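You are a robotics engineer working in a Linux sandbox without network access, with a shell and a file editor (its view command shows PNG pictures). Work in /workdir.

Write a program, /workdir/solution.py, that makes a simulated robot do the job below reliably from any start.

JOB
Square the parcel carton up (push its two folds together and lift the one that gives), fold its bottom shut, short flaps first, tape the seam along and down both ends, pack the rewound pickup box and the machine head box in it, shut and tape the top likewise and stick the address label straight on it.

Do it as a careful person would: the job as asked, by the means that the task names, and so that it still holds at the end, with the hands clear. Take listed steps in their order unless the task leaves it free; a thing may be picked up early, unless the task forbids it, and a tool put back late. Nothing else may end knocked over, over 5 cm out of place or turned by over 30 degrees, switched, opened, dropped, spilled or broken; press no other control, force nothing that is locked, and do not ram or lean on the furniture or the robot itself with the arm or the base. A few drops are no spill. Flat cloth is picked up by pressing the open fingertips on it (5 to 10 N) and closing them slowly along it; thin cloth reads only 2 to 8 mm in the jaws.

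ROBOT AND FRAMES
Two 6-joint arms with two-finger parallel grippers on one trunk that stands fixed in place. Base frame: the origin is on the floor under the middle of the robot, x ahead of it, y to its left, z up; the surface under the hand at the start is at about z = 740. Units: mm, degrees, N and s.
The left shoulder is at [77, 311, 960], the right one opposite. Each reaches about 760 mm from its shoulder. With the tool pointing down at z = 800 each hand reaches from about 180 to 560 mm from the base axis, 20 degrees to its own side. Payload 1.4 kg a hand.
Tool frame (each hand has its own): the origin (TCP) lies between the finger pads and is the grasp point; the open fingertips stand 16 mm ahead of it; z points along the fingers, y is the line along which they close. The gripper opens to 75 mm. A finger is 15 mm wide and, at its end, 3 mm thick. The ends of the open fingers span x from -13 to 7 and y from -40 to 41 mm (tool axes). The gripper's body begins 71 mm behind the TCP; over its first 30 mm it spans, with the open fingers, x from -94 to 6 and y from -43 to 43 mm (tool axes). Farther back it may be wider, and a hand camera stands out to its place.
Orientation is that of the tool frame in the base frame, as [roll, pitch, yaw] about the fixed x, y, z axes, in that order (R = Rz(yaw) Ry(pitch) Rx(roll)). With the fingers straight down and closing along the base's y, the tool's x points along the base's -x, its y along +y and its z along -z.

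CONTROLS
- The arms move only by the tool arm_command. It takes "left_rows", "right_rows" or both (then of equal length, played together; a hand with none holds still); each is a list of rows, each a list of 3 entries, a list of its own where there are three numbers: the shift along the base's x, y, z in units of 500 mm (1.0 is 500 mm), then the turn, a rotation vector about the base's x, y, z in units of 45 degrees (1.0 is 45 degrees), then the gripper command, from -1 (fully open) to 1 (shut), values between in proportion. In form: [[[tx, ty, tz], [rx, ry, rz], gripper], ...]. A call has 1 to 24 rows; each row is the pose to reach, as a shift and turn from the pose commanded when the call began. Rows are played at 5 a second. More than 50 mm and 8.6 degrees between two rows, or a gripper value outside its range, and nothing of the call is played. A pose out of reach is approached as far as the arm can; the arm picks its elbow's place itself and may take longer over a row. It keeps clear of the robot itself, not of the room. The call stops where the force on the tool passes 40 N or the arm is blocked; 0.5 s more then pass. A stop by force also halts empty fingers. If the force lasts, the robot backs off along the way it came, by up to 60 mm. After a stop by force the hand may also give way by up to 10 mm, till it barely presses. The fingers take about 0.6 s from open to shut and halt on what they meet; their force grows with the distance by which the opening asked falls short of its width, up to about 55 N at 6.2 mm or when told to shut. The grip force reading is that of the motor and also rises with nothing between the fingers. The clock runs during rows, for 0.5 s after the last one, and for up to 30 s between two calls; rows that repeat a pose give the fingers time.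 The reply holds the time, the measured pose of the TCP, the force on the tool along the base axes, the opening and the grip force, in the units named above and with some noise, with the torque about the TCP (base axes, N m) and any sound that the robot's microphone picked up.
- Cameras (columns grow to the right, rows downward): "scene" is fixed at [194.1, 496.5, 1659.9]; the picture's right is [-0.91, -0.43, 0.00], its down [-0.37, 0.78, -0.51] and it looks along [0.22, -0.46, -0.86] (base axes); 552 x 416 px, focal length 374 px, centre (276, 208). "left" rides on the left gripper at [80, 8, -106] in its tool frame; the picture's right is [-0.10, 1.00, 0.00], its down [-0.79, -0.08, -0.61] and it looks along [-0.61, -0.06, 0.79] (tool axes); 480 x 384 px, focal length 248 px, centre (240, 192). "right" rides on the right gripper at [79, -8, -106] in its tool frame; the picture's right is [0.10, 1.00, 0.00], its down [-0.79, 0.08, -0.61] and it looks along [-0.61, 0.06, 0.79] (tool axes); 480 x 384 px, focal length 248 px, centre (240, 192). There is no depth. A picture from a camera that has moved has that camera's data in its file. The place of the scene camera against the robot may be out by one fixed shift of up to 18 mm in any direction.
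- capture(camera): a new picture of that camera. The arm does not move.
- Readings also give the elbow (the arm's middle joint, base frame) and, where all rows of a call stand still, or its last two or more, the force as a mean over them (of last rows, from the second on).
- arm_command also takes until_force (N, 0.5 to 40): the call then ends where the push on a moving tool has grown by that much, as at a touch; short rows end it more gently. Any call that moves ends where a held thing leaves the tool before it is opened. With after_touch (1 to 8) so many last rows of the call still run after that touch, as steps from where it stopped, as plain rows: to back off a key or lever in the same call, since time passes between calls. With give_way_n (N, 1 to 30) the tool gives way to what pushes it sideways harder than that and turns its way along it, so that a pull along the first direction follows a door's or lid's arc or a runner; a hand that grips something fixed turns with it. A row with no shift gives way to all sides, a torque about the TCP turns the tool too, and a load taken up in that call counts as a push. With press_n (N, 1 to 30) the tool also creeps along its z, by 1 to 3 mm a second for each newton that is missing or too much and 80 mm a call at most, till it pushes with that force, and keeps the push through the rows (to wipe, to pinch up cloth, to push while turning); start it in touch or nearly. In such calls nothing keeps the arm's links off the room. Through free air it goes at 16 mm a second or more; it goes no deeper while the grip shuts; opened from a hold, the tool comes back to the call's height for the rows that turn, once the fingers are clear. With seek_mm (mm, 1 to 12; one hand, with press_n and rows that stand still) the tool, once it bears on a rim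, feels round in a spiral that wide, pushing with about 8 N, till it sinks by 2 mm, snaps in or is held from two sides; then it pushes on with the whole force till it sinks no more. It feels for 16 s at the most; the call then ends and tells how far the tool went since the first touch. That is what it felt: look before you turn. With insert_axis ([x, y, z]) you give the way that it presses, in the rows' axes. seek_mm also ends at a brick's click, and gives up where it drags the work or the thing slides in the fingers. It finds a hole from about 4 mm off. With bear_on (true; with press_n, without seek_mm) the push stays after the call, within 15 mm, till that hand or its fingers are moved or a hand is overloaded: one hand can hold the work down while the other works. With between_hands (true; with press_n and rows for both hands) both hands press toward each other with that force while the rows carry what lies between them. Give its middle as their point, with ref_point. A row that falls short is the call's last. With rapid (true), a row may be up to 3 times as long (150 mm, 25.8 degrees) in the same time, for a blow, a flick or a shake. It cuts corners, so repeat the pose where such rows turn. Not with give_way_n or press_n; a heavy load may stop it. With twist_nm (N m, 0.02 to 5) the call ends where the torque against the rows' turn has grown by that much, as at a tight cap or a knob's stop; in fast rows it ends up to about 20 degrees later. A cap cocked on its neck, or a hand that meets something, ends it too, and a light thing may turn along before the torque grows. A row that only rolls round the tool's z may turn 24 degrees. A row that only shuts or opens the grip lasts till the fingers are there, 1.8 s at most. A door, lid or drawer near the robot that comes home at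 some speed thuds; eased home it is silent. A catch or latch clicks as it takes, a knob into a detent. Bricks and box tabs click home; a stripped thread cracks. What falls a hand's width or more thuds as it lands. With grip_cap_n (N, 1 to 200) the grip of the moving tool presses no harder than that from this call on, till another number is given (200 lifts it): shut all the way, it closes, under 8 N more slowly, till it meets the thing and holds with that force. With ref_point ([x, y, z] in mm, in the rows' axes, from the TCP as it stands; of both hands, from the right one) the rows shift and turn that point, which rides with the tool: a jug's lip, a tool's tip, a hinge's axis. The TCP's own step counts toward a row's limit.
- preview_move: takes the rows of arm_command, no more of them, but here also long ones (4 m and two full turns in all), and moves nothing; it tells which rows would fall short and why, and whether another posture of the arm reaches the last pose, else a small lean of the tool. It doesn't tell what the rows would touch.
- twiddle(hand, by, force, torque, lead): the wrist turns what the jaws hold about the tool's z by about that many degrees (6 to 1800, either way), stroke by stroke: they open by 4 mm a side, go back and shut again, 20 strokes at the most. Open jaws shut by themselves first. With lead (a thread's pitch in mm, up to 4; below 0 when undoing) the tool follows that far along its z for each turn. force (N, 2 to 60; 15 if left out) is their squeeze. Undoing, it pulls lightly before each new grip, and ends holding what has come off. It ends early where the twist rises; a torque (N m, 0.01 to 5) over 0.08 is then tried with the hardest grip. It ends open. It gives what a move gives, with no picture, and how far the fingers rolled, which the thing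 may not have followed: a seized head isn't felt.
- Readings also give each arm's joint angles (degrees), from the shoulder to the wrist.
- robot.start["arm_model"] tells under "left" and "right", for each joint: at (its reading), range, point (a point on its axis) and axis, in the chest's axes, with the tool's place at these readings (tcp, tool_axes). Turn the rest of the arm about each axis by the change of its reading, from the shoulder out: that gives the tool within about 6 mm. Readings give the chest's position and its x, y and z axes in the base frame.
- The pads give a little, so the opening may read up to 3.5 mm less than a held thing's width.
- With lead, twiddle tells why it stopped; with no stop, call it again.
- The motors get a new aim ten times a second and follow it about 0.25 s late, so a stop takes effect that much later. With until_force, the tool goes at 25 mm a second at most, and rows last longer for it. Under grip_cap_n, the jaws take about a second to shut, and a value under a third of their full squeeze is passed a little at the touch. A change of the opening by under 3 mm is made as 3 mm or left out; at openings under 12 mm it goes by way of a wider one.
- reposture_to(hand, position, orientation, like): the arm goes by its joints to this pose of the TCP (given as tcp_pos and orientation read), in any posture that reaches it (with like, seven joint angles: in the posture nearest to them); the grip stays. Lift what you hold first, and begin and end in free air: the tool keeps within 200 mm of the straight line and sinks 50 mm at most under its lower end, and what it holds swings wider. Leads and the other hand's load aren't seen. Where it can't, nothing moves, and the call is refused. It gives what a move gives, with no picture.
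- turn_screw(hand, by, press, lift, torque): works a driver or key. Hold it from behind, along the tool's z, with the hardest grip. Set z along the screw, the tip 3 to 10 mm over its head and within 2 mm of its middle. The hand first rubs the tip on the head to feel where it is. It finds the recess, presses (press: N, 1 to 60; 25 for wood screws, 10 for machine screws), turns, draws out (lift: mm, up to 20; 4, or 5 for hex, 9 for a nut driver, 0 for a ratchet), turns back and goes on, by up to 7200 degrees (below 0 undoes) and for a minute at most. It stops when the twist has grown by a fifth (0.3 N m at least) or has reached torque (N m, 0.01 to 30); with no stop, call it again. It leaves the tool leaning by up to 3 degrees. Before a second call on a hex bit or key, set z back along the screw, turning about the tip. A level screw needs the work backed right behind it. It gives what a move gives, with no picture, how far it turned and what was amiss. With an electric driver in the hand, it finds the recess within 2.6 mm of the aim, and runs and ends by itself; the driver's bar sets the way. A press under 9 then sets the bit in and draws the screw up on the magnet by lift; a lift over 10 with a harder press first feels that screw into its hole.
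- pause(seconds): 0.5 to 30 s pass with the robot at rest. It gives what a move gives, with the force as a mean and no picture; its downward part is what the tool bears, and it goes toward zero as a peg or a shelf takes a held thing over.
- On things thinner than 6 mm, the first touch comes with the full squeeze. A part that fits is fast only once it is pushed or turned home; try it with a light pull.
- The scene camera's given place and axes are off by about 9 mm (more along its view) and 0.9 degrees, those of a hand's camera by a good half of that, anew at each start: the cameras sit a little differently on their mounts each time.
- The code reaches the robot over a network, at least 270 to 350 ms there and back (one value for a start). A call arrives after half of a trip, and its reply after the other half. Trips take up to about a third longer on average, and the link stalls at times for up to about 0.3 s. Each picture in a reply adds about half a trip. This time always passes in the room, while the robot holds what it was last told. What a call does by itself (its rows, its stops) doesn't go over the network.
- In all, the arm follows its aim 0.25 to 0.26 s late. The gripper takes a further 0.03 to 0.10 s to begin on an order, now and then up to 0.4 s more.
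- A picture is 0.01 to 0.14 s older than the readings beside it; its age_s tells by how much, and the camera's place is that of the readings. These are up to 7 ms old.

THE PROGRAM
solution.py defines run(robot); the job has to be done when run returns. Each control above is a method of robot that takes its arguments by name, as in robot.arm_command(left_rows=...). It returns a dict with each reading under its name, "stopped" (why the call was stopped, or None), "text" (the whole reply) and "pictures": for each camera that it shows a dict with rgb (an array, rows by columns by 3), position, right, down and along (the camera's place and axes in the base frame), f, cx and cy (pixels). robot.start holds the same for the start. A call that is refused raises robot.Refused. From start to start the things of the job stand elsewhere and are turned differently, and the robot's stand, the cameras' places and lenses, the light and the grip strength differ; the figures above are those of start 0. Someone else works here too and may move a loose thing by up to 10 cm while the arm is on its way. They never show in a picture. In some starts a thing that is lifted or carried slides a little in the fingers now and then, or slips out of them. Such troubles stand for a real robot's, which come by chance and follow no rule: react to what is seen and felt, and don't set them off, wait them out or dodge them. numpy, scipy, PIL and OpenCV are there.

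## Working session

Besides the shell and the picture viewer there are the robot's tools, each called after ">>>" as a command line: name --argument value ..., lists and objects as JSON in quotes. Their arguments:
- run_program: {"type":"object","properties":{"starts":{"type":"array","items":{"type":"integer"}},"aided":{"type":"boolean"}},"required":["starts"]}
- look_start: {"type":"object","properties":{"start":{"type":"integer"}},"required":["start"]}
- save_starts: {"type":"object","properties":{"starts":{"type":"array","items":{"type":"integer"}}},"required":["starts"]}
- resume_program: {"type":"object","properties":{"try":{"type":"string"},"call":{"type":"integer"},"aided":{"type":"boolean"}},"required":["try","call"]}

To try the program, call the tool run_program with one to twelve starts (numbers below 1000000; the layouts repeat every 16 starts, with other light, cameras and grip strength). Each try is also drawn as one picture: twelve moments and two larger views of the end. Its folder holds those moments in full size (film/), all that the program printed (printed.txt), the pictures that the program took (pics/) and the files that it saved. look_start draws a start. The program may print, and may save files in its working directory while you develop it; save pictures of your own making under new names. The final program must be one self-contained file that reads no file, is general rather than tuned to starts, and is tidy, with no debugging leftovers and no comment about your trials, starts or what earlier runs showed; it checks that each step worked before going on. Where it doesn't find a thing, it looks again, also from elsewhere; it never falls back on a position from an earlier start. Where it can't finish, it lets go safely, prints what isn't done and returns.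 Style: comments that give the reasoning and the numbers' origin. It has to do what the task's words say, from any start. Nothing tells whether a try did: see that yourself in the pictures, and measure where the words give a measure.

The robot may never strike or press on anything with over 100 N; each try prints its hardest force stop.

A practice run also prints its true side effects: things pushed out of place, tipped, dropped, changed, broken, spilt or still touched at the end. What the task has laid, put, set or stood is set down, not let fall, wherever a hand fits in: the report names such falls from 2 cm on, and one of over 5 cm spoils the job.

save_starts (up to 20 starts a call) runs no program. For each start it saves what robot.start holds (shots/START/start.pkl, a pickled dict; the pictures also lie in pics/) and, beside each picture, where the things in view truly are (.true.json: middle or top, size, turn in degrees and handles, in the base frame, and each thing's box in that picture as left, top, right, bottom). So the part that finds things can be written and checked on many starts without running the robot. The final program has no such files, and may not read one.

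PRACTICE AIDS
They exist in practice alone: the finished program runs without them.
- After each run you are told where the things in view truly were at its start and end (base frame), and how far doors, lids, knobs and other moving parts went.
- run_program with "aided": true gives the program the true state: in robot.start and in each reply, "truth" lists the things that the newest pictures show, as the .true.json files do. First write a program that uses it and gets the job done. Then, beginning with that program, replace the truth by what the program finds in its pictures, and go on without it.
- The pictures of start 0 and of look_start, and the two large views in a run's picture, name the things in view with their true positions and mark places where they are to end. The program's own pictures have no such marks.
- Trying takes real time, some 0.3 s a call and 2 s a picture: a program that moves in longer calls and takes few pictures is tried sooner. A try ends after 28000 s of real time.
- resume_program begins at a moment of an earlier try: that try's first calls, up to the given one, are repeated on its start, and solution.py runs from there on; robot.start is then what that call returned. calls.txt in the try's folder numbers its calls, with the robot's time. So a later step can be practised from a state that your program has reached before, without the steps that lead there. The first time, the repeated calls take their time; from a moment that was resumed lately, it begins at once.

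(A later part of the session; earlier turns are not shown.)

```bash
cd /workdir; sed -n 286,365p job.py
```

```text
        for _ in range(2):
            easy = [stand(*option) for option in options if option[3] < 40]
            away = self.carton.at(0, -HALF[1] + 12, HALF[2] + FLAP), -self.carton.R[:, 2] * 45
            if (self.rate('right', easy, self.room('carton'), touched).max() > 9 or self.carton.c[0] > 430
                    or self.push_plan(*away, rated=True) < 3):
                break
            self.push(*away)
            self.carton = self.carton._replace(c=self.carton.c - self.carton.R[:, 2] * 45)
            self.find('carton')
            touched = [[self.carton.flap_box('far', 0)]] * 2 + [[]] * 6
        option = self.plan('right', stand, options, self.room('carton'), touched, cost)
        self.go('right', stand(*option)[0])
        self.confirm('carton', 'right')
        if not self.carton:
            return
        before, level, first = stand(*option)[:3]
        self.move('right', before, level, first._replace(opening=75), step=12)
        self.pinch('right')
        self.note('pinched')
        self.load['right'] = 2.0, V(0, 0, 0)
        self.move('right', *standing_up(*option, tilts=range(5, 71, 5)), step=15)
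        self.note('hanging')
        self.load['right'] = 0.0, V(0, 0, 0)
        self.move('right', *standing_up(*option, tilts=(74, 78, 82)), step=8)
        # Where the hanging edge has landed isn't known: go on forward and down till the hand sinks no more.
        lowest = standing_up(*option)[-1].p[2]
        for _ in range(14):
            height, way = self.pose('right')[0][2], self.want['right']
            p = way.p + forward * 13
            p[2] = max(p[2] - 12, height - 15)
            self.move('right', Way(p), step=6)
            self.note('landing')
            if height - self.pose('right')[0][2] < 3 and height < lowest + 28:
                break
        self.move('right', Way(self.pose('right')[0] - forward * 10))
        # Folding the short flaps will turn it back by some degrees.
        goal = self.on_spot()._replace(R=Rz(self.seam + 3)).pinch('far', option[4], *option[:3])
        self.drag(goal._replace(p=goal.p - forward * 15))
        self.pinched = {'far'}
        self.find('carton')

    def pinch(self, hand):
        """Shuts the jaws on a flap; the pads give, so its 3.5 mm read as about 2."""
        self.grip(hand, 0)
        if not .9 < self.opening(hand) < 9:
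            raise Trouble(f'the {hand} hand has missed the flap')

    def on_spot(self):
        return self.carton._replace(c=self.spot + Z * self.carton.foot, R=Rz(self.seam))

    def drag(self, goal):
        """Slides the carton by the pinched flap, lifted a little so that it can't tip, and lets go."""
        here = self.want['right']
        goal = Way(V(*goal.p[:2], here.p[2]), goal.R, 0, FREE)
        lift = wrench(Z * 1.5 + unit(goal.p - here.p) * .7)
        self.move('right', *[raised(way, 6)._replace(push=lift) for way in (here, goal)], goal, goal, step=10, turn=3)
        self.note('dragged')
        self.grip('right', 50)
        self.move('right', raised(self.want['right'], 25), backed(raised(self.want['right'], 25), 25), step=20)
        self.carton = self.on_spot()
        self.things['carton'] = [self.carton.block()]

    def off_spot(self, mm, degrees):
        """Whether the carton stands too far off for the arms. Two drags in a row will do."""
        turn = azimuth(self.carton.R[:, 0]) - azimuth(BASE['left'] - self.carton.c) - 1
        return ((np.linalg.norm(self.carton.c - self.on_spot().c) > mm or abs(turn) > degrees)
                and self.done[-2:] != ['bring_to_spot'] * 2)

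    def bring_to_spot(self):
        def dragging(side, skew, sign):
            ways = [carton.pinch(side, self.flaps[side], 0, skew, sign) for carton in (self.carton, self.on_spot())]
            return [raised(ways[0], 45, 60), *ways, raised(ways[1], 45, 60)]

        option = self.plan('right', dragging, grid(('near', 'far'), range(-45, 46, 15), (1, -1)), self.room('carton'),
                           cost=lambda side, skew, sign: abs(skew) / 15 + max(self.flaps[side] - 15, 0))
        self.go('right', dragging(*option)[0])
        self.confirm('carton', 'right')
        self.move('right', *[way._replace(opening=60) for way in dragging(*option)[:2]], step=15)
        self.pinch('right')
        self.pinched.add(option[0])
```

```bash
cd /workdir; sed -n 620,940p job.py
```

```text
            return [fin(*option, up) for up in (75, 40, -4)]

        touched = [carton.flap_box('near', 0), carton.flap_box('far', 40)]
        fins = self.plan('right', flattening, grid(range(-24, 13, 6), range(0, 31, 5), range(-8, 25, 4)),
                         self.room('carton') + self.arm('left'), touched, lambda yaw, lean, off: abs(yaw) / 8 + lean / 8)
        self.go('right', fin(*fins, 75))
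        self.move('right', fin(*fins, 40), fin(*fins, -4, 4), step=10)
        self.note('flattened')

        def turned(angle, moment):
            return self.bending('far', angle, 88, *option, moment)

        self.move('left', *[turned(angle, .22) for angle in (10, 20, 32, 42)], step=8, turn=4)
        self.move('right', fin(*fins[:2], fins[2] + 5, 20), fin(*fins[:2], fins[2] + 10, 75), step=15)
        self.move('left', turned(45, .25), turn=4)
        self.flaps.update(left=86, right=86, far=45)
        self.note('latched')

        self.fold_near()
        press = self.want['right']
        self.move_both([turned(45, 0)._replace(push=FREE), turned(25, 0)._replace(push=FREE)],
                       [press._replace(push=wrench(-Z * 11, press.R @ TIP))], turn=5)
        self.flaps['far'] = 25
        self.let_go('left')
        self.fold_far()

        # A finger that slid over the seam would catch on the near flap's edge, so it comes down from above.
        self.move_both([self.straddle(6, 0, 18, opening) for opening in (0, 14, 22, 30, 38, 44, 50, 50)]
                       + [self.straddle(7), self.straddle(16)], [self.want['right']], step=4, turn=5)
        self.move('right', Way(push=FREE))
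        self.move('right', backed(raised(self.want['right'], 30), 40), step=20)
        self.note('shut')
        if self.error('left')[0][2] > 9:
            raise Trouble('the long flaps are not down')
        self.flaps = dict.fromkeys(SIDES, 90)
        self.things['carton'], self.holding, self.seam_held = [carton.block(CARD)], True, False

    # ------------------------------------------------------------ the tape gun

    def gun_way(self, gun, force=0 * Z):
        hand = within(gun, self.hold)
        return Way(*hand, 0, wrench(force, gun.p - hand.p))

    def held_gun(self):
        return within(Pose(*self.pose('right')), inverse(self.hold))

    def take_gun(self, grip):
        self.go('right', backed(Way(*within(self.gun, grip), 60), 60))
        self.confirm('gun', 'right')
        way = Way(*within(self.gun, grip), 60)
        self.move('right', backed(way, 60), backed(way, -3), step=15)
        self.grip('right', 0)
        hold = within(inverse(self.gun), Pose(*self.pose('right')))
        self.hold = Pose(V(hold.p[0], grip.p[1], hold.p[2]), grip.R)
        self.gun_home = self.gun_home or self.gun
        self.carry('right', 'gun', 22, GUN_BALLS, GUN_WEIGHT, GUN_MIDDLE)
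        self.shift('right', Z * 35, step=10)
        self.note('gun taken')

    def carry(self, hand, name, width, balls, newtons, middle):
        """Checks the grip, and from now on allows for the thing's size and weight."""
        if not -6 < self.opening(hand) - width < 5:
            self.lost.add(name)
            raise Trouble(f'the {hand} hand has missed the {name}')
        self.held[hand], self.load[hand] = name, (newtons, (middle - self.hold.p) @ self.hold.R)
        self.carries[hand] = (balls[:, :3] - self.hold.p) @ self.hold.R, balls[:, 3]
        self.things.pop(name, None)
        self.landmarks.pop(name, None)

    def unload(self, hand, pose):
        """Takes note that what the hand has carried now lies here."""
        name = self.held[hand]
        self.held[hand], self.load[hand], self.carries[hand] = None, (0.0, 0 * Z), None
        self.put(name, *pose.p[:2], azimuth(pose.R[:, 0]))
        del self.landmarks[name]

    def put_gun(self, gun):
        way = self.gun_way(gun)
        self.go('right', raised(way, 35))
        self.move('right', raised(way, 8), raised(way, -2), step=7)
        self.unload('right', gun)
        self.move('right', way, way)
        self.grip('right', 60)
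        self.move('right', backed(way, 65, 60), step=20)
        self.look_at('gun', 'right')
        self.note('gun put')

    def rate_gun(self, grip, *places):
        ways = [Way(*within(gun, grip), 60) for gun in places]
        return self.rate('right', [ways + [backed(way, 60) for way in ways]], self.room('gun'))[0]

    def move_gun(self, goal):
        self.take_gun(max([*CARRYING, TAPING], key=lambda grip: min(self.rate_gun(grip, self.gun, goal), 15)))
        self.put_gun(goal)

    def turn_gun(self):
        """The wrist can hold the gun to the seam only with the camera toward its nose, and can't
        take it like that as it lies. So the gun is first turned to lie across the arm."""
        carrying = next((grip for grip in CARRYING if ik('right', *within(self.gun, grip))[1] > 16), CARRYING[-1])
        handle, flat = within(self.gun, carrying).p, self.best_pushes('gun')[2]
        spare = [Box(self.spot, Rz(self.seam), (227, 157, 400)),
                 Box(flat.p + flat.R @ V(243, 0, 0), flat.R, (80, 200, 400))]

        def laid(dx, dy, yaw):
            return Pose(handle + V(dx, dy, 0) - Rz(yaw) @ carrying.p, Rz(yaw))

        def turning(*option):
            return [Way(*within(laid(*option), grip), 60) for grip in (carrying, TAPING)]

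        def cost(dx, dy, yaw):
            gun = laid(dx, dy, yaw)
            balls = gun.p + GUN_BALLS[:, :3] @ gun.R.T
            return (np.hypot(dx, dy) / 40 + max(20 - clearance(balls, GUN_BALLS[:, 3], self.room('gun'), 0), 0) * 2
                    + max(80 - clearance(balls, GUN_BALLS[:, 3], spare, 0), 0)
                    + max(self.edge + 15 - balls[0, 0], 0))

        options = grid(range(-100, 61, 20), range(-220, 61, 20), range(-20, 91, 10))
        self.gun_rest = laid(*self.plan('right', turning, options, self.room('gun'), cost=cost))
        self.take_gun(carrying)
        self.put_gun(self.gun_rest)

    def straddle(self, newtons, up=0, lean=0, opening=50):
        """The left hand, open, on both long flaps; when it leans, on the far one alone."""
        R = exp(self.carton.R[:, 0] * lean) @ tool(azimuth(-self.carton.R[:, 0]), 42)
        tip = V(0, -opening / 2 * np.sign(R[:, 1] @ self.carton.R[:, 1]), 16)
        way = at_tip(self.carton.top(60, -21, up), R, -Z * newtons, opening, tip)
        return way if lean else way._replace(push=wrench(-Z * newtons, R @ TIP))

    def tape(self):
        """Takes the gun, lays a strip and puts the gun down. A strip that breaks off is laid anew."""
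        if not self.held['right']:
            self.take_gun(TAPING)
        if self.seam_held:
            self.go('right', self.gun_way(taping(self.carton, -170, 40, 80)))
            self.find('carton', ['left'])
            self.go('left', self.straddle(0, 35))
            self.move('left', self.straddle(0), self.straddle(16), step=10)
        self.stretch = .1
        try:
            self.lay_strip()
        except Trouble:
            self.leave_seam()
            raise
        self.stretch, self.holding = .06, False
        self.taped += 1
        self.put_gun(self.gun_rest)

    def check_strip(self):
        """Where the tape doesn't show, a second strip is laid over the first."""
        self.find('carton')
        if min(self.strip_contrast(hand) for hand in HANDS) < .08 and self.relaid < 3:
            self.relaid, self.taped, self.holding = self.relaid + 1, self.taped - 1, True
            for hand in HANDS:
                self.park(hand, self.carton.c)
        self.checked = self.taped

    def leave_seam(self):
        """Drawn well away, the tape tears off."""
        gun = self.held_gun()
        along = (gun.p - self.carton.c) @ self.carton.R[:, 0]
        if self.opening('right') > 10:
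            away = self.carton.R[:, 0] * np.sign(along) * 30 * (abs(along) > 105)
            self.move('right', Way(self.pose('right')[0] + away, push=FREE), step=15)
        if self.seam_held:
            self.move('left', Way(push=FREE))
            self.move('left', raised(self.want['left'], 30), step=15)
            self.park('left', self.carton.c)
        if self.opening('right') > 10:
            self.shift('right', Z * max((self.carton.top(0, 0, 90) - gun.p)[2], 0), step=20)

    def lay_strip(self):
        """Up the right end, along the seam and down the left end, while the left hand holds the carton.
        The tape sticks under 5 N, and tears if the roller skips some 30 mm."""
        self.look_at('carton', 'left')
        carton, t = self.carton, self.carton.R[:, 0]
        side, end = cross(Z, t), HALF[0] + CARD / 2 + ROLLER
        aim = V(0, 0, 0)

        def at(along, up, tilt, force=0 * Z):
            gun = taping(carton, along, up, tilt)
            return self.gun_way(Pose(gun.p + aim, gun.R), force)

        def place():
            return (self.held_gun().p - aim - carton.top(0, 0)) @ carton.R

        def roll(*ways, astray=32):
            stopped = self.against('right', ways)
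            self.note('roll', place(), self.exerted('right', -self.hold.p @ self.hold.R) @ carton.R)
            wanted = within(Pose(*self.want['right'][:2]), inverse(self.hold)).p
            if stopped or np.linalg.norm(self.held_gun().p - wanted) > astray or np.linalg.norm(aim) > 50:
                raise Trouble('the roller has left the seam')

        def align():
            aside = self.tape_aside(self.held_gun())
            if aside is not None:
                aim[:] -= side * ((aside + aim) @ side)

        self.go('right', at(-end - 30, -55, 80))
        align()
        self.sounds = []
        roll(at(-end - 15, -55, 80))
        roll(at(-end, -55, 80), at(-end, -55, 80, t * 6.5))
        wall = t * (place()[0] + end)
        aim += wall
        roll(at(-end, -32, 80, t * 6.5 + Z))
        self.heard('snap')  # half way down a wall the tape may break off and start anew, on the bottom strip's end
        roll(at(-end, -18, 80, t * 6.5 + Z))
        if not self.heard('rip'):
            raise Trouble('the tape does not stick')
        # The roller may bear down only once it is over the corner.
        roll(at(-end, -8, 79, t * 5 + Z), at(-end, 3, 78, t * 3 + Z))
        while place()[0] < -end + 11:
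            roll(at(-end + 6, ROLLER + 2, 76, t * 2), at(-end + 12, ROLLER + 1, 75, t * 1.5))
            aim += (t + Z) * 3 * (place()[0] < -end + 11)
        roll(at(-end + 15, ROLLER, 74, t - Z * 2), at(-end + 15, ROLLER, 74, t - Z * 6))
        aim += Z * (place()[2] - ROLLER) - wall * .7
        roll(at(-75, ROLLER, 72, t - Z * 5.5), at(-40, ROLLER, 70, t - Z * 5.5))
        if not self.heard('rip'):
            raise Trouble('the tape does not stick')
        align()

        # The tape now holds the flaps, and the left hand makes way: it holds the carton down beside the seam.
        self.seam_held = True
        ahead = [at(along, up, tilt, force) for along, up, tilt, force in
                 [(-40, ROLLER, 70, -Z * 5), (20, ROLLER, 60, -Z * 5), (70, ROLLER, 48, -Z * 5), (100, ROLLER, 42, -Z * 4),
                  (end + 6, ROLLER, 41, t - Z * 4), (end, -55, 37, -t * 6), (end + 30, -58, 70, 0 * Z)]]
        guns = [box for way in ahead for box in gun_boxes(within(Pose(*way[:2]), inverse(self.hold)))]

        def pressing(along, off, az, tilt, roll):
            return [at_tip(carton.top(along, -off, up), tool(az, tilt, roll), -Z * 16 * (not up)) for up in (30, 0)]

        options = grid((0, 25, 50), (58,), range(-135, -59, 15), (35, 45, 55, 65), range(-120, 61, 30))
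        option = self.plan('left', pressing, options, self.room('carton') + guns + grown(self.arm('right', *ahead), 8),
                           [carton.block(CARD)], lambda along, off, az, tilt, roll: along / 8 + tilt / 20, then=ahead)
        above, press = pressing(*option)
        self.move('left', Way(push=FREE))
        self.move('left', raised(self.want['left'], 30), step=15)
        self.go('left', above)
        self.move('left', press._replace(push=FREE), press, step=10)
        self.note('held down')

        roll(*[at(along, ROLLER, tilt, t - Z * 5.5) for along, tilt in [(0, 64), (40, 55), (75, 47)]])
        roll(at(90, ROLLER, 43, t - Z * 4))
        # The far corner is felt for: there the roller drops, on an arc about the wrist. Pressed to
        # the wall before it touches, it would swing back up on that arc.
        aim += Z * (place()[2] - ROLLER)
        for along in np.arange(97, end + 30, 6):
            roll(*[at(along, ROLLER, 41, t - Z * 4)] * 2, astray=55)
            if place()[2] < ROLLER - 6:
                break
        aim += t * (along - 2 - (end - ROLLER))
        roll(at(end + 10, -13, 39), at(end - 2, -13, 38))
        for newtons in 1.5, 3, 6:
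            roll(at(end - 2 * (newtons < 2), -13, 37, -t * newtons))
            aim += t * (place()[0] - end) - Z * max(place()[2] + 13, 0)
        roll(at(end, -32, 37, -t * 6 - Z))
        torn = self.heard('snap')
        roll(at(end, -44, 37, -t * 6 - Z), at(end, -52, 37, -t * 6), at(end, -52, 37, -t * 6))
        self.heard('snap')
        # Raising the handle brings the blade down on the tape.
        for tilt in 46, 53, 60, 68:
            roll(at(end, -52, tilt, -t * 6))
            if self.heard('snap'):
                break
        roll(at(end, -52, tilt), at(end + 40, -52, tilt))
        if torn:
            raise Trouble('the tape has torn')
        self.move('left', Way(push=FREE))
        self.move('left', above, step=15)
        self.park('left', carton.c)
        self.move('right', at(end + 40, 60, tilt), at(0, 80, 75), step=25)
        self.note('taped')

    # ------------------------------------------------------------ packing

    def take_box(self, hand, name, grip):
        self.go(hand, self.taking(hand, self.goods[name], grip)[0])
        self.confirm(name, hand)
        self.move(hand, *self.taking(hand, self.goods[name], grip)[:2], step=12)
        self.grip(hand, GOODS[name][1] - 8)
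        self.hold = box_grip(*grip[:4])  # a box that is taken aslant comes straight in the jaws
        corners = np.array(grid((-.5, .5), (-.5, .5), (-1, 0), (0,))) * (*GOODS[name], 0)
        self.carry(hand, name, GOODS[name][1], corners, BOX_WEIGHT, corners.mean(0)[:3])
        self.move(hand, Way(self.taking(hand, self.goods[name], grip)[2].p), step=15)
        self.note('box taken')

    def put_box(self, hand, course, opening=75):
        """Lowers the box till it is felt to stand. Friction alone keeps the hand up to 5 mm off its aim."""
        ways = [Way(*within(box, self.hold), self.want[hand].opening, FREE) for box in course]
        way = ways[-1]
        self.go(hand, ways[0])
        self.move(hand, *ways[:-1], raised(way, 20), step=18)
        for depth in 13, 24, 35:
            self.move(hand, raised(way, -depth), step=6)
            self.note('box down')
            if self.error(hand)[0][2] > 8:
                break
        # It may have slid by 20 mm in the fingers; the other box is 35 mm high.
        height = self.pose(hand)[0][2] - way.p[2]
        if abs(height) > 26:
            self.move(hand, *ways[-2::-1], step=15)
            raise Trouble(f'the {self.held[hand]} does not come to stand')
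        self.unload(hand, course[-1])
        self.move(hand, *[raised(way, min(height, 0) - 4)] * 2)
        self.grip(hand, opening)
        self.move(hand, raised(way, 30, opening), step=10)
        self.move(hand, *[w._replace(opening=opening) for w in ways[-2::-1]], step=20)
        self.note('box put')

    def taking(self, hand, box, grip):
        """Over the box, at it, and lifted. Upward the reach gets shorter, so the hand draws in a little."""
        way = Way(*within(box, box_grip(*grip)), 75)
        inward = unit((BASE[hand] - way.p) * V(1, 1, 0))
        return [backed(way, 36), way, way._replace(p=way.p + Z * 28 + inward * 4)]

    def rate_taking(self, name, hand, grip, places=None):
        paths = [self.taking(hand, box, grip) for box in places or [self.goods[name]]]
        return np.minimum(self.rate(hand, paths, self.room(name, 'board'), self.things['board']), 20)

    def pack(self, name, off):
        """The two boxes go in side by side. The hand, 194 mm long with its camera, must keep between
```

```bash
cd /workdir; sed -n 940,1226p job.py
```

```text
        """The two boxes go in side by side. The hand, 194 mm long with its camera, must keep between
        the short flaps; it may lean toward the middle, off the long wall."""
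        size, self.things['carton'] = GOODS[name], self.card()
        boxes, turns = self.room('carton', *GOODS), grid((0, 180), range(-20, 9, 4))

        def course(hold, end, tip):
            P, radii = hand_points('right', 60)
            x = (hold.p + P @ hold.R.T)[:, 0]
            middle = (max(size[0] / 2, (x + radii).max()) + min(-size[0] / 2, (x - radii).min())) / 2
            return [Pose(self.carton.at(-middle * cos(end), off * k, size[2] + CARD + 5 - HALF[2] + up),
                         self.carton.R @ exp(X * tip * k) @ Rz(end))
                    for up, k in [(184, .3), (125, .45), (62, 1), (0, 1)]]

        def packing(hold, *turn):
            return [Way(*within(box, hold), 60) for box in course(hold, *turn)]

        def ease(hand, grip):
            return max((self.rate_taking(name, hand, (*grip, aslant))[0] - abs(aslant) / 3, aslant)
                       for aslant in (0, -10, 10))

        room = {(hand, grip): self.rate(hand, [packing(box_grip(*grip), *turn) for turn in turns], boxes, self.card()).max()
                for hand, grip in grid(HANDS, PACKING_GRIPS)}
        packers = [packer for packer in room if room[packer] > min(max(room.values()), 6) - 3]
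        if max(ease(*packer)[0] for packer in packers) < (0 if self.done[-1] == 'pack' and name in self.fetched else 9):
            self.fetched.add(name)
            return self.bring_near(name, packers)
        hand, grip = max(packers, key=lambda packer: min(ease(*packer)[0], 15) + room[packer] - packer[1][0] / 10)
        hold, end, tip = self.plan(hand, packing, [(box_grip(*grip), *turn) for turn in turns], boxes, self.card())
        score, aslant = ease(hand, grip)
        self.planned(hand, ease, (*grip, aslant), score)
        self.park(OTHER[hand], self.carton.c, self.goods[name].p,
                  ways=packing(hold, end, tip)[:1] + self.taking(hand, self.goods[name], grip))
        self.take_box(hand, name, (*grip, aslant))
        # Over the carton the box will hide it from the hand's camera, and the arm from the other one.
        self.look_at('carton')
        self.things['carton'] = self.card()
        self.go(hand, packing(hold, end, tip)[0]._replace(opening=None))
        self.hold = self.grip_on_box(hand, name, self.hold)
        option = self.plan(hand, packing, [(self.hold, end, tip) for tip in range(-24, 17, 4)], boxes, self.card(),
                           lambda hold, end, tip: abs(tip) / 8)
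        self.put_box(hand, course(*option), size[1] + 10)
        self.packed.append(name)
        del self.things[name]
        before = self.carton.c
        self.find('carton')
        if np.linalg.norm(self.carton.c - before) > 45:
            self.packed.remove(name)
            self.lost.add(name)
            raise Trouble(f'the {name} may have been put beside the carton')

    def bring_near(self, name, packers):
        """Sets a box down, on the table or the board, where one of these hands and grips can take it."""
        size, board = GOODS[name], self.things['board'][0]
        places = np.random.default_rng(0).uniform((self.edge + 25, -220, 0), (680, 400, 360), (5000, 3))
        axes = Rotation.from_euler('z', places[:, 2:], degrees=True).as_matrix()

        def corners(scale):
            outline = np.array(grid((-.5, 0, .5), (-.5, .5), (0,))) * size * (*scale, 0)
            return (places * V(1, 1, 0) + Z * (TABLE + 6))[:, None] + outline @ np.swapaxes(axes, 1, 2)

        on_board = box_distance(corners((.6, .9)), board).max(1) < 0
        outside = corners((1.15, 1.8)) + Z * 14 * on_board[:, None, None]
        free = (clearance(outside, 0, self.room(name), 0) > 5) & (corners((.6, 1))[..., 0].min(1) > self.edge)
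        places = [Pose(V(x, y, TABLE + size[2] + board.size[2] * up), R)
                  for (x, y, _), R, up in zip(places[free], axes[free], on_board[free])]
        then = np.max([self.rate_taking(name, *packer, places) for packer in packers], 0)
        good = np.flatnonzero(then > then.max() - 8)
        places, then = [places[i] for i in good], then[good]

        def first(hand, grip):
            lean, _, along, _, aslant = grip
            return self.rate_taking(name, hand, grip)[0], abs(lean) / 12 + abs(along) / 10 + abs(aslant) / 3

        def best_place(hand, grip):
            score, cost = first(hand, grip)
            there = np.minimum(then, self.rate_taking(name, hand, grip[:4], places))
            merit = (min(score, there.max()) + there - cost
                     - [np.linalg.norm(box.p - self.goods[name].p) / 150 for box in places])
            return merit.max(), min(score, there[merit.argmax()]), merit.argmax(), hand, grip

        options = grid(HANDS, grid((-15, 0, 15, 28, 40, 50), (0,), (0, -25), (0, 180), (0, -12, 12)))
        options.sort(key=lambda option: -np.subtract(*first(*option)))
        _, score, place, hand, grip = max(best_place(*option) for option in options[:8])
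        place = places[place]
        self.planned(hand, best_place, (*place.p, azimuth(place.R[:, 0]), *grip), score)
        self.park(OTHER[hand], self.goods[name].p, place.p, ways=self.taking(hand, place, grip))
        self.take_box(hand, name, grip)
        self.put_box(hand, [Pose(place.p + Z * 28, place.R), place])
        self.look_at(name, hand)

    # ------------------------------------------------------------ the label

    def stick_label(self):
        """Peels the label off by the end that overhangs the feeder's lip, and lays it on a long flap."""
        def grip(skew, tilt, roll, back=0):
            """In the label's frame, x toward the feeder. The lip lies 20 mm from the free end."""
            tip = V(-43 - 6.5 * abs(sin(skew)), -np.clip(skew / 60, -1, 1) * 20, 0) - heading(skew) * back
            return Pose(*at_tip(tip, tool(skew, tilt, roll))[:2])

        def target(along, flap, turn):
            return Pose(self.carton.top(along, flap * 28), self.carton.R @ Rz(turn))

        def labelling(*option):
            take = Way(*within(self.label, grip(*option[:3])), 30)
            lay = Way(*within(target(*option[3:]), grip(*option[:3])), 30)
            return [Way(*within(self.label, grip(*option[:3], 45)), 30), take, raised(take, 70),
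                    raised(lay, 70), raised(lay, 18)]

        def best_hand():
            scores = {hand: self.rate(hand, [labelling(*o) for o in options], self.room('carton'),
                                      self.things['carton']).max() for hand in HANDS}
            return max((min(scores[hand], 10), hand == 'left', hand) for hand in HANDS)

        # Coming from the side, the finger's straight edge has to face the feeder.
        options = [o for o in grid(range(-105, 106, 15), (45, 58, 70), (90, -90), (-40, 0, 40), (1, -1), (0, 180))
                   if o[0] * o[2] <= 0]
        for _ in range(3):
            if best_hand()[0] > 6:
                break
            self.swing(azimuth(self.carton.R[:, 0]) - 25)
        carton, hand = self.carton, best_hand()[2]
        boxes, near = self.room('carton'), self.things['carton']
        option = self.plan(hand, labelling, options, boxes, near,
                           lambda skew, tilt, roll, along, *_: abs(skew) / 30 + (70 - tilt) / 6 + abs(along) / 15)
        self.park(OTHER[hand], carton.c, self.label.p, ways=labelling(*option)[2:4])
        self.go(hand, labelling(*option)[0])
        self.confirm('feeder', hand)
        self.move(hand, *labelling(*option)[:2], step=10)
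        self.note('at label')
        self.grip(hand, 0)
        away = -self.label.R[:, 0]
        self.shift(hand, away * 30 + Z * 45, step=6)
        self.shift(hand, away * 30 + Z * 50, step=15)
        self.landmarks.pop('feeder', None)
        self.note('peeled')
        self.lay_label(hand, grip(*option[:3]), target(*option[3:]))

    def lay_label(self, hand, hold, goal):
        """The label hangs, so its far end touches first and is drawn flat. It hardly sticks yet, and is laid
        anew if it is askew. It clings to the finger, too, so the other hand presses on it while that leaves."""
        corners = np.array(grid((-57, 57), (-38, 38), (0,))) - np.outer([0, 0, 1, 1], Z * 65)
        self.carries[hand], aim = ((corners - hold.p) @ hold.R, np.zeros(4)), goal
        for last in False, False, True:
            lay = within(aim, hold)
            course = [Way(lay.p + Z * up + aim.R[:, 0] * on, lay.R, 0, FREE) for up, on in [(85, 15), (55, 15), (25, 4), (8, 0)]]
            self.go(hand, course[0])
            self.move(hand, *course[1:], step=6)
            label = self.see_laid_label(goal)
            self.note('laid')
            if last or abs((label.p - goal.p) @ goal.R[:, 1]) < 10 and label.R[:, 0] @ goal.R[:, 0] > cos(3.5):
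                break
            self.move(hand, *course[::-1], step=6)
            aim = within(goal, within(inverse(label), aim))
        self.carries[hand], self.label_on = None, label
        try:
            self.dab(label, [(42, 0), (28, 0)], [OTHER[hand]])
        except Trouble as trouble:
            self.troubled(trouble)
        self.note('pinned')
        self.grip(hand, 14)
        self.shift(hand, -lay.R[:, 2] * V(1, 1, 0) * 30, step=6)
        self.shift(hand, Z * 50, step=20)
        self.move(OTHER[hand], raised(self.want[OTHER[hand]], 30))
        self.note('released')

    def dab(self, label, places, hands):
        """Presses on these places of the label and stays on the last. Returns which of the hands does it."""
        def dabbing(az, tilt, roll):
            return [at_tip(label.p + label.R @ V(x, y, up - 1), tool(az, tilt, roll), -Z * 6 * (not up))
                    for x, y in places for up in (12, 0, 12)][:-1]

        options, boxes, near = grid(range(-180, 180, 30), (15, 30, 45, 60), (-90, 0, 90)), self.room('carton'), self.things['carton']
        hand = max(hands, key=lambda hand: self.rate(hand, [dabbing(*option) for option in options], boxes, near).max())
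        option = self.plan(hand, dabbing, options, boxes + self.arm(OTHER[hand]), near, lambda az, tilt, roll: tilt / 10)
        self.go(hand, raised(dabbing(*option)[0], 20))
        self.move(hand, *dabbing(*option), step=12)
        return hand

    def press_label(self):
        """Dabs the label down where it is seen to lie, and sees that it has stayed there."""
        self.find('label', reach=45)
        hand = self.dab(self.label_on, [(0, 0), (42, 24), (42, -24), (-42, -24), (-42, 24)], HANDS)
        self.move(hand, raised(self.want[hand], 60))
        self.note('labelled')
        self.find('carton')
        self.find('label', reach=45)
        if abs(self.label_on.R[:, 0] @ self.carton.R[:, 0]) < cos(6):
            print('The label is not quite straight.')

    # ------------------------------------------------------------ the whole job

    def choose_spot(self):
        """Both arms work best on a carton near the robot, its seam about toward the left shoulder.
        It must stand on the table, clear of the board, with room for the gun at its left end."""
        def seam(x, y):
            return azimuth(BASE['left'] - V(x, y, 0)) + 1

        def cost(x, y):
            outline = V(x, y, TABLE + 10) + np.array(grid((-114, 0, 114), (-79, 0, 79), (0,))) @ Rz(seam(x, y)).T
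            nose = V(x, y, TABLE + 40) + heading(seam(x, y)) * 150
            tight = (max(32 - clearance(outline, 0, self.things['board'], 0), 0)
                     + max(55 - clearance(np.vstack([nose, outline]), 0, self.things['feeder'], 0), 0))
            return np.hypot(x - 157, y) + 10 * tight

        x, y = min(grid(max(self.edge + 92, 360) + V(0, 15, 30), range(-300, -119, 10)), key=lambda o: cost(*o))
        self.spot, self.seam = V(x, y, TABLE), seam(x, y)

    def next_step(self):
        """What is to be done follows from what has been seen, so a step that hasn't worked comes up again."""
        carton, flaps = self.carton, self.flaps
        if self.gun_home is None:
            return self.turn_gun,
        place = self.gun_home if self.checked == 2 else self.gun_rest
        astray = (np.linalg.norm(middle_of('gun', place) - middle_of('gun', self.gun)) > 25
                  or self.gun.R[:, 0] @ place.R[:, 0] < cos(14))
        if self.holding and (self.held['right'] or not astray or self.rate_gun(TAPING, self.gun) > 5):
            return self.tape,
        if self.checked < self.taped:
            return self.check_strip,
        if astray:
            return self.move_gun, place
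        if self.taped == 2:
            return (self.stick_label,) if not self.label_on else None if 'press_label' in self.done else (self.press_label,)
        if carton is None:
            return self.square_up,
        if carton.R[2, 2] < .5:
            return self.stand_up,
        if self.taped and carton.foot == ON_FLAPS:
            return (self.swing, 98) if azimuth(carton.R[:, 0]) > 108 and self.done[-2:] != ['swing'] * 2 else (self.roll_over,)
        unfolded = [side for side in ('left', 'right') if flaps[side] < 50]
        if self.off_spot(*[(28, 4.5), (45, 14), (28, 9)][len(unfolded)]):
            return self.bring_to_spot,
        for name, off in zip(reversed(GOODS), (-30, 23) * self.taped):
            if name not in self.packed:
                return self.pack, name, off
        for side, most in ('far', 30), ('near', 14):
            if unfolded and side in self.pinched or flaps[side] > (7 if unfolded else most):
                return self.flare, side
        return (self.fold_short, unfolded[0]) if unfolded else (self.shut,)

    def let_go_safely(self):
        """Takes all force off, and sets down what a hand carries. A hand that keeps the flaps shut stays."""
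        self.stretch = .06
        for hand in HANDS[self.holding:]:
            name = self.held[hand]
            if name and self.opening(hand) < (10 if name == 'gun' else GOODS[name][1] - 6.5):
                self.unload(hand, within(Pose(*self.pose(hand)), inverse(self.hold)))
                self.lost.add(name)
            if not self.held[hand]:
                self.load[hand], self.carries[hand] = (0.0, 0 * Z), None
            self.move(hand, Way(*self.pose(hand), push=FREE))
            if not self.held[hand] and self.opening(hand) > .9:
                self.grip(hand, min(self.opening(hand) + 30, 75))
        for hand in HANDS[self.holding:]:
            if clearance(*arm_balls(hand, *self.want[hand][:3])[:2], self.room()) < 20:
                self.move(hand, backed(raised(self.want[hand], 25), 25 * (not self.held[hand])), step=15)
        for hand, name in self.held.items():
            if name in GOODS:
                self.put_box(hand, [Pose(self.goods[name].p + Z * 28, self.goods[name].R), self.goods[name]])
            elif name and not self.holding:
                self.put_gun(self.gun_home if self.checked == 2 and self.rate_gun(self.hold, self.gun_home) > 5 else self.gun_rest)

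    def regroup(self):
        self.let_go_safely()
        for name in sorted(self.lost - {'carton'}):
            self.find(name, HANDS[self.holding:], 220)
            if name in GOODS and self.in_carton(self.goods[name].p):
                self.packed.append(name)
                del self.things[name], self.landmarks[name]
        if not self.holding:
            self.find('carton')

    def work(self, step=None):
        tries, step = Counter(), step or self.next_step()
        while step:
            key = step[0].__name__, self.taped, *[arg for arg in step[1:] if isinstance(arg, str)]
            tries[key] += 1
            if tries[key] > {'square_up': 8, 'bring_to_spot': 8, 'tape': 7, 'pack': 7, 'stick_label': 3, 'regroup': 20}.get(key[0], 5):
                raise Trouble(f'{key[0]} does not succeed')
            self.begin(step)
            try:
                step[0](*step[1:])
                self.done.append(key[0])
                step = self.next_step()
            except Trouble as trouble:
                self.troubled(trouble)
                step = self.next_step() if isinstance(trouble, Moved) else (self.regroup,)
```

```bash
cd /workdir; cat core.py
```

```text
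import copy
import functools
import itertools
import re
from collections import Counter, namedtuple

import cv2
import numpy as np
from scipy.linalg import block_diag
from scipy.optimize import least_squares
from scipy.sparse.csgraph import dijkstra
from scipy.spatial.transform import Rotation


# ---------------------------------------------------------------- geometry

def V(*a):
    return np.array(a, float)


X, Y, Z = np.eye(3)
HANDS = ('left', 'right')
OTHER = {'left': 'right', 'right': 'left'}
TABLE = 740.0


def unit(v):
    return np.asarray(v, float) / np.linalg.norm(v)


def sin(deg):
    return np.sin(np.radians(deg))


def cos(deg):
    return np.cos(np.radians(deg))


def exp(turn):
    """Rotation matrix of a rotation vector in degrees."""
    return cv2.Rodrigues(np.radians(turn))[0]


def log(R):
    return np.degrees(Rotation.from_matrix(R).as_rotvec())


def Rz(deg):
    return exp(Z * deg)


def heading(deg):
    return V(cos(deg), sin(deg), 0)


def azimuth(v):
    return np.degrees(np.arctan2(v[1], v[0]))


def wrap(deg, period=360):
    return (deg + period / 2) % period - period / 2


def cross(a, b):
    return V(a[1] * b[2] - a[2] * b[1], a[2] * b[0] - a[0] * b[2], a[0] * b[1] - a[1] * b[0])


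def frame(z, x):
    """Axes with this z, and x as near to the given one as can be."""
    z = unit(z)
    x = unit(x - z * (x @ z))
    return np.array([x, cross(z, x), z]).T


def blend(A, B, t):
    return exp(log(B @ A.T) * t) @ A


DOWN = frame(-Z, -X)


def tool(az, tilt, roll=0):
    """Fingers leaning by tilt from straight down toward az; at roll 0 the camera trails."""
    return Rz(az) @ exp(-Y * tilt) @ DOWN @ Rz(roll)


Box = namedtuple('Box', 'c R size')


def box_distance(P, box):
    d = np.abs((P - box.c) @ box.R) - np.asarray(box.size) / 2
    return np.linalg.norm(np.maximum(d, 0), axis=-1) + np.minimum(d.max(-1), 0)


# ---------------------------------------------------------------- the arms

# Link lengths and joint ranges as robot.start["arm_model"] gives them.
BASE = {'left': V(60, 300, 960), 'right': V(60, -300, 960)}
UPPER, FORE, WRIST, CRANK = 264.0, 252.2, 74.0, 13.76
HAND = V(44, 0, 166.3)
Q_MIN, Q_MAX = V(-140, -88, 2, -88, -88, -118), V(140, 118, 175, 88, 88, 118)
# Each joint is a spring (N m/rad): torque reading over deflection.
STIFFNESS = V(80, 80, 80, 10, 10, 10)
TIP = V(0, 0, 16)


def ik(hand, p, R):
    """Joint angles, least margin to a limit (degrees) and points along the links; takes stacks."""
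    W = p - R @ HAND - BASE[hand]
    a = np.arctan2(W[..., 1], W[..., 0])
    ca, sa = np.cos(a), np.sin(a)

    def in_plane(v):
        return ca * v[..., 0] + sa * v[..., 1], ca * v[..., 1] - sa * v[..., 0], v[..., 2]

    def point(r, z):
        return BASE[hand] + np.stack([(20 + r) * ca, (20 + r) * sa, z], -1)

    zx, zy, zz = in_plane(R[..., 2])
    xx, xy, xz = in_plane(R[..., 0])
    yaw, pitch = np.arcsin(np.clip(zy, -1, 1)), np.arctan2(-zz, zx)
    cp, sp = np.cos(pitch), np.sin(pitch)
    roll = np.arctan2(np.cos(yaw) * xy - np.sin(yaw) * (xx * cp - xz * sp), -xx * sp - xz * cp)
    r, z = np.hypot(W[..., 0], W[..., 1]) - 20 - WRIST * cp, W[..., 2] + WRIST * sp
    d = np.hypot(r, z)
    bend = np.arccos(np.clip((d * d - UPPER ** 2 - FORE ** 2) / (2 * UPPER * FORE), -1, 1))
    j2 = np.arctan2(r, z) - np.arctan2(FORE * np.sin(bend), UPPER + FORE * np.cos(bend))
    j3 = bend + np.radians(CRANK)
    q = np.degrees(np.stack([a, j2, j3, pitch + np.pi / 2 - j2 - j3, yaw, roll], -1))
    margin = np.minimum(np.minimum(q - Q_MIN, Q_MAX - q).min(-1), (UPPER + FORE - d) / 2)
    elbow, wrist, last = point(UPPER * np.sin(j2), UPPER * np.cos(j2)), point(r, z), W + BASE[hand]
    motor = last + 55 * np.stack([sp * ca, sp * sa, cp], -1)
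    links = np.stack([elbow, .67 * elbow + .33 * wrist, .33 * elbow + .67 * wrist, wrist, last, motor], -2)
    return q, margin, links


def fk(hand, q):
    """TCP and axes at these joint angles; takes stacks."""
    a, j2, j3, j4, yaw, roll = np.moveaxis(q, -1, 0)[..., None]
    fore, pitch = j2 + j3 - CRANK, j2 + j3 + j4 - 90
    out, side = cos(a) * X + sin(a) * Y, cos(a) * Y - sin(a) * X
    ahead, below = cos(pitch) * out - sin(pitch) * Z, -sin(pitch) * out - cos(pitch) * Z
    last = (BASE[hand] + out * (20 + UPPER * sin(j2) + FORE * sin(fore))
            + Z * (UPPER * cos(j2) + FORE * cos(fore)) + WRIST * ahead)
    z, y = cos(yaw) * ahead + sin(yaw) * side, cos(yaw) * side - sin(yaw) * ahead
    x = cos(roll) * below + sin(roll) * y
    R = np.stack([x, np.cross(z, x), z], -1)
    return last + R @ HAND, R


def jacobian(hand, q):
    """Rows: the TCP's shift (m) and turn (rad) for one radian of each joint."""
    p, R = fk(hand, q)
    A, pitch = Rz(q[0]), q[1] + q[2] + q[3] - 90
    shoulder = BASE[hand] + 20 * A[:, 0]
    elbow = shoulder + A @ V(sin(q[1]), 0, cos(q[1])) * UPPER
    last = p - R @ HAND
    wrist = last - A @ V(cos(pitch), 0, -sin(pitch)) * WRIST
    axes = np.array([Z, A[:, 1], A[:, 1], A[:, 1], A @ V(sin(pitch), 0, cos(pitch)), R[:, 2]])
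    points = np.array([BASE[hand], shoulder, elbow, wrist, last, last])
    return np.vstack([np.cross(axes, p - points).T / 1000, axes.T])


def wrench(force, arm=0 * Z):
    """Force (N) and torque (N m) about the TCP, for a force that acts arm (mm) away from it."""
    return np.concatenate([force, cross(arm, force) / 1000])


@functools.lru_cache(None)
def hand_points(hand, opening):
    """Balls (middles in tool axes, radii) that cover the fin-shaped fingers, body and camera."""
    balls = []
    for side in (-1, 1):
        for z, x0, x1, thick in [(15, -7, 6, 3), (0, -17, 7, 4), (-18, -32, 8, 7), (-38, -50, 10, 14),
                                 (-50, -68, 11, 18), (-60, -92, 12, 21), (-70, -92, 12, 21)]:
            for x in np.linspace(x0, x1, 2 + int((x1 - x0) / 30)):
                balls += [(x, side * opening / 2, z, 0), (x, side * (opening / 2 + thick), z, 0)]
    balls += [(x, y, z, 0) for x in (-90, -44, 6) for y in (-43, 0, 43) for z in (-71, -85)]
    balls += [(-44, 0, -105, 30), (-44, 0, -135, 30), (-72, 0, -95, 18), (10, 0, -110, 8),
              (45, 0, -110, 8), (82, 8 if hand == 'left' else -8, -108, 18)]
    balls = np.array(balls, float)
    return balls[:, :3], balls[:, 3]


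def arm_balls(hand, p, R, opening):
    """Balls that cover hand and arm at these poses, their radii, and the joint margin."""
    _, margin, links = ik(hand, p, R)
    P, radii = hand_points(hand, opening)
    P = p[..., None, :] + P @ np.swapaxes(R, -1, -2)
    return np.concatenate([P, links], -2), np.r_[radii, 45, 38, 38, 42, 35, 36], margin


# The robot's own platform and mast, measured in the scene camera's pictures.
BODY = [Box(V(40, 0, 873), np.eye(3), (250, 850, 50)), Box(V(-40, 0, 1300), np.eye(3), (70, 70, 850)),
        *[Box(base - Z * 25, np.eye(3), (130, 130, 110)) for base in BASE.values()]]


def clearance(P, radii, boxes, floor=TABLE):
    """Least distance of each set of balls from the table and the boxes."""
    d = (P[..., 2] - radii).min(-1) - floor
    for box in boxes:
        d = np.minimum(d, (box_distance(P, box) - radii).min(-1))
    return d


def arm_boxes(hand, p, R, opening):
    """The arm as an obstacle for the other one."""
    links = ik(hand, p, R)[2]
    boxes = [Box(p + R @ V(*c), R, size) for c, size in
             [((-5, 0, -4), (26, opening + 12, 40)), ((-21, 0, -34), (62, opening + 28, 22)),
              ((-41, 0, -58), (104, opening + 42, 28)), ((-44, 0, -85), (100, 86, 30)),
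              ((-44, 0, -135), (64, 64, 70)), ((50, 0, -108), (100, 44, 36))]]
    for a, b in (BASE[hand], links[0]), (links[0], links[3]), (links[3], links[4]), (links[4], links[5]):
        boxes.append(Box((a + b) / 2, frame(b - a, V(.3, .5, .8)), (76, 76, np.linalg.norm(b - a) + 60)))
    return boxes


def find_route(hand, start, goal, opening, boxes, held=None):
    """Joint angles along a free way between two postures, or None. A roadmap is searched, and
    only the legs of the shortest way are checked. Near its ends the way may be as tight as they are."""
    def room(q):
        p, R = fk(hand, q)
        P, radii, margin = arm_balls(hand, p, R, opening)
        if held is not None:
            P = np.concatenate([P, p[:, None] + held[0] @ np.swapaxes(R, 1, 2)], 1)
            radii = np.r_[radii, held[1]]
        return np.where(margin > min(3, tightest), clearance(P, radii, boxes), -99), p

    def leg(a, b):
        return a + (b - a) * np.linspace(0, 1, 2 + int(np.abs(b - a) @ lever / 22))[:, None]

    def free(q):
        d, p = room(q)
        near = [e - 2 + .25 * np.linalg.norm(p - at, axis=1) for e, at in zip(ends, places)]
        return d >= np.minimum(wanted, np.minimum(*near))

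    lever = V(8, 8, 7, 4, 3, 2)  # about the mm that the hand moves for a degree of each joint
    tightest = min(ik(hand, *fk(hand, q))[1] for q in (start, goal)) - 1
    ends, places = room(np.array([start, goal]))
    random = np.random.default_rng(0)
    for count, wanted in (0, 25), (100, 25), (100, 12), (400, 12), (400, 5):
        nodes = [start, goal]
        for q in start, goal:
            p, R = fk(hand, q)
            for back, up in itertools.product((0, 40, 90), (0, 40, 90, 160)):
                nodes.append(ik(hand, p - R[:, 2] * back + Z * up, R)[0])
        for share in np.linspace(0, 1, 5 if count else 0):
            q = start + (goal - start) * share
            p, R = fk(hand, q)
            for nearer, up in itertools.product((0, 50, 110, 180), (0, 30, 70, 130, 200)):
                nodes.append(ik(hand, p - heading(q[0]) * nearer + Z * up, R)[0])
        t = random.random((count, 1))
        around = start + (goal - start) * t + random.normal(size=(count, 6)) * V(18, 18, 22, 22, 20, 25)
        nodes = np.vstack([nodes, around + V(0, -12, -5, 0, 0, 0)])
        keep = free(nodes) & (nodes > Q_MIN).all(1) & (nodes < Q_MAX).all(1)
        keep[:2] = True
        nodes = nodes[keep]
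        cost = np.linalg.norm((nodes[:, None] - nodes) * lever, axis=2) + 40
        checked = set()
        for _ in range(40 + count // 2):
            length, before = dijkstra(cost, indices=0, return_predecessors=True)
            if not np.isfinite(length[1]):
                break
            route = [1]
            while route[0]:
                route.insert(0, before[route[0]])
            for i, j in zip(route, route[1:]):
                if (i, j) not in checked and not free(leg(nodes[i], nodes[j])).all():
                    cost[i, j] = cost[j, i] = 0
                    break
                checked.add((i, j))
            else:
                return np.vstack([leg(nodes[i], nodes[j])[1:] for i, j in zip(route, route[1:])])
    return None


# A wanted state of a hand: TCP, axes, opening (mm) and the wrench that it is to exert.
Way = namedtuple('Way', 'p R opening push', defaults=(None,) * 4)
FREE = np.zeros(6)


def fill(last, way):
    """What a way leaves out stays as it was."""
    return Way(*(a if b is None else b for a, b in zip(last, way)))


class Arms:
    """Plays wanted poses on the robot. The joints are springs, so a push or a carried weight
    is made by commanding each joint beyond its wanted angle by torque / stiffness."""

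    stretch = .06

    def __init__(self, robot):
        self.robot, self.reply, self.sounds = robot, robot.start, []
        self.load = {h: (0.0, 0 * Z) for h in HANDS}
        self.bias = {h: np.zeros(15) for h in HANDS}  # of the joints (degrees), the arm's place (mm) and its camera's seat
        self.sent = {h: self.reading(h) for h in HANDS}
        self.want = {h: Way(*self.pose(h), 75, FREE) for h in HANDS}

    def call(self, name, **args):
        reply = getattr(self.robot, name)(**args)
        if 'left_tcp_pos' in reply:
            self.reply = reply
        self.sounds += re.findall(r'\w+', ' '.join(re.findall(r'heard:(.*)', reply['text'])))
        return reply

    def heard(self, sound):
        """How often this sound has come since it was last asked for."""
        count = self.sounds.count(sound)
        self.sounds = [other for other in self.sounds if other != sound]
        return count

    def reading(self, hand):
        R = Rotation.from_euler('xyz', self.reply[hand + '_orientation'], degrees=True).as_matrix()
        return np.array(self.reply[hand + '_tcp_pos'], float), R

    def pose(self, hand):
        p, R = fk(hand, ik(hand, *self.reading(hand))[0] + self.bias[hand][:6])
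        return p + self.bias[hand][6:9], R

    def opening(self, hand):
        return self.reply[hand + '_opening']

    def weight(self, hand, R):
        newtons, middle = self.load[hand]
        return wrench(newtons * Z, R @ middle)

    def command(self, hand, way):
        q = ik(hand, way.p - self.bias[hand][6:9], way.R)[0] - self.bias[hand][:6]
        J = jacobian(hand, q)
        bend = J.T @ (way.push + self.weight(hand, way.R)) / STIFFNESS
        # The robot calls an arm blocked once its command lies some 75 mm from it.
        bend *= self.stretch / max(self.stretch, np.linalg.norm(J[:3] @ bend))
        return fk(hand, np.clip(q + np.degrees(bend), Q_MIN + 1, Q_MAX - 1))

    def line(self, hand, ways, step=35, turn=7, start=None):
        """Rows along straight lines through these ways; what a way leaves out stays as it was."""
        rows, last = [], start or self.want[hand]
        for way in ways:
            way = fill(last, way)
            spin = log(way.R @ last.R.T)
            n = int(np.ceil(max(1, np.linalg.norm(way.p - last.p) / step, np.linalg.norm(spin) / turn,
                                np.linalg.norm(way.push[:3] - last.push[:3]) / 2.5)))
            for t in np.arange(1, n + 1) / n:
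                rows.append(Way(last.p + (way.p - last.p) * t, exp(spin * t) @ last.R, way.opening,
                                last.push + (way.push - last.push) * t))
            last = way
        return rows

    def play(self, paths):
        """Plays rows for one hand or both together; returns why it was stopped, or None."""
        paths = {h: list(itertools.accumulate(rows, fill, initial=self.want[h]))[1:] for h, rows in paths.items()}
        n = max(len(rows) for rows in paths.values())
        steps, last = [], dict(self.sent)
        for i in range(n):
            ways = {h: rows[min(i, len(rows) - 1)] for h, rows in paths.items()}
            poses = {h: self.command(h, way) for h, way in ways.items()}
            parts = int(np.ceil(max(max(1, np.linalg.norm(p - last[h][0]) / 48,
                                        np.linalg.norm(log(R @ last[h][1].T)) / 8.3)
                                    for h, (p, R) in poses.items())))
            for t in np.arange(1, parts + 1) / parts:
                steps.append({h: (last[h][0] + (p - last[h][0]) * t, blend(last[h][1], R, t), ways[h])
                              for h, (p, R) in poses.items()})
            last.update(poses)
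        for i in range(0, len(steps), 24):
            chunk = steps[i:i + 24]
            rows = {h + '_rows': self.rows(h, [(*s[h][:2], s[h][2].opening) for s in chunk]) for h in paths}
            try:
                reply = self.call('arm_command', **rows)
            except self.robot.Refused as refusal:
                reply = {**self.call('pause', seconds=.5), 'stopped': str(refusal)}
            for h in paths:
                self.sent[h], self.want[h] = chunk[-1][h][:2], chunk[-1][h][2]
            if reply['stopped'] or 'as far as the arm can' in reply['text']:
                idle = {h: [self.want[h]] for h in HANDS if h not in paths and self.want[h].push.any()}
                self.recover()
                if idle:
                    self.play(idle)
                return reply['stopped'] or 'out of reach'
        return None

    def rows(self, hand, poses):
        p0, R0 = self.sent[hand]
        return [[((p - p0) / 500).tolist(), (log(R @ R0.T) / 45).tolist(), float(np.clip(1 - opening / 37.5, -1, 1))]
                for p, R, opening in poses]

    def reaches(self, hand, ways, then=()):
        """Asks the robot whether its own guard would let the hand take these ways, and then the other
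        hand those. Three rows lead there, and don't count."""
        commands = [self.command(hand, fill(self.want[hand], way)) for way in ways[:12]]
        start, goal = ik(hand, *self.sent[hand])[0], ik(hand, *commands[0])[0]
        poses = {hand: list(zip(*fk(hand, start + (goal - start) * V(.25, .5, .75)[:, None]))) + commands}
        if then:
            other = OTHER[hand]
            poses[other] = [self.sent[other]] * len(poses[hand]) + [self.command(other, way) for way in then]
            poses[hand] += commands[-1:] * len(then)
        try:
            reply = self.call('preview_move', **{h + '_rows': self.rows(h, [(*c, 0) for c in poses[h]]) for h in poses})
        except self.robot.Refused:
            return True
        return all(int(row) <= 3 for row in re.findall(r"row (\d+): the arm would meet", reply['text']))

    def recover(self):
        """After a stop the commanded poses aren't told, so they are set anew to where the hands are."""
        for h in HANDS:
            p, R = self.sent[h] = self.reading(h)
            self.want[h] = Way(*self.pose(h), self.want[h].opening, FREE)
            try:
                self.call('reposture_to', hand=h, position=self.reply[h + '_tcp_pos'],
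                          orientation=self.reply[h + '_orientation'], like=self.reply[h + '_joint angles'])
            except self.robot.Refused:
                # The motors' torque then shows it roughly.
                q = ik(h, p, R)[0]
                felt = np.r_[self.reply[h + '_contact_force'], self.reply[h + '_torque']]
                self.sent[h] = fk(h, q - np.degrees(jacobian(h, q).T @ felt / STIFFNESS))

    def move(self, hand, *ways, step=35, turn=7):
        return self.play({hand: self.line(hand, ways, step, turn)})

    def move_both(self, left, right, step=35, turn=7):
        return self.play({'left': self.line('left', left, step, turn),
                          'right': self.line('right', right, step, turn)})

    def shift(self, hand, by, step=35):
        return self.move(hand, Way(self.want[hand].p + by), step=step)

    def grip(self, hand, opening):
        return self.play({hand: [Way(opening=opening)] * 3})

    def error(self, hand):
        """How far the hand is from where it is wanted: shift (mm) and turn (degrees)."""
        (p, R), want = self.pose(hand), self.want[hand]
        return p - want.p, log(R @ want.R.T)

    def exerted(self, hand, point=TIP):
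        """The force (N) that the hand exerts at this point of the tool, from the springs' deflection."""
        p, R = self.reading(hand)
        q = ik(hand, p, R)[0]
        J = jacobian(hand, q)
        torque = STIFFNESS * np.radians(ik(hand, *self.sent[hand])[0] - q) - J.T @ self.weight(hand, R)
        A = J.T @ np.array([wrench(e, R @ point) for e in np.eye(3)]).T
        friction = V(.8, .8, .8, .15, .15, .15)
        return np.linalg.lstsq(A / friction[:, None], torque / friction, rcond=None)[0]
```

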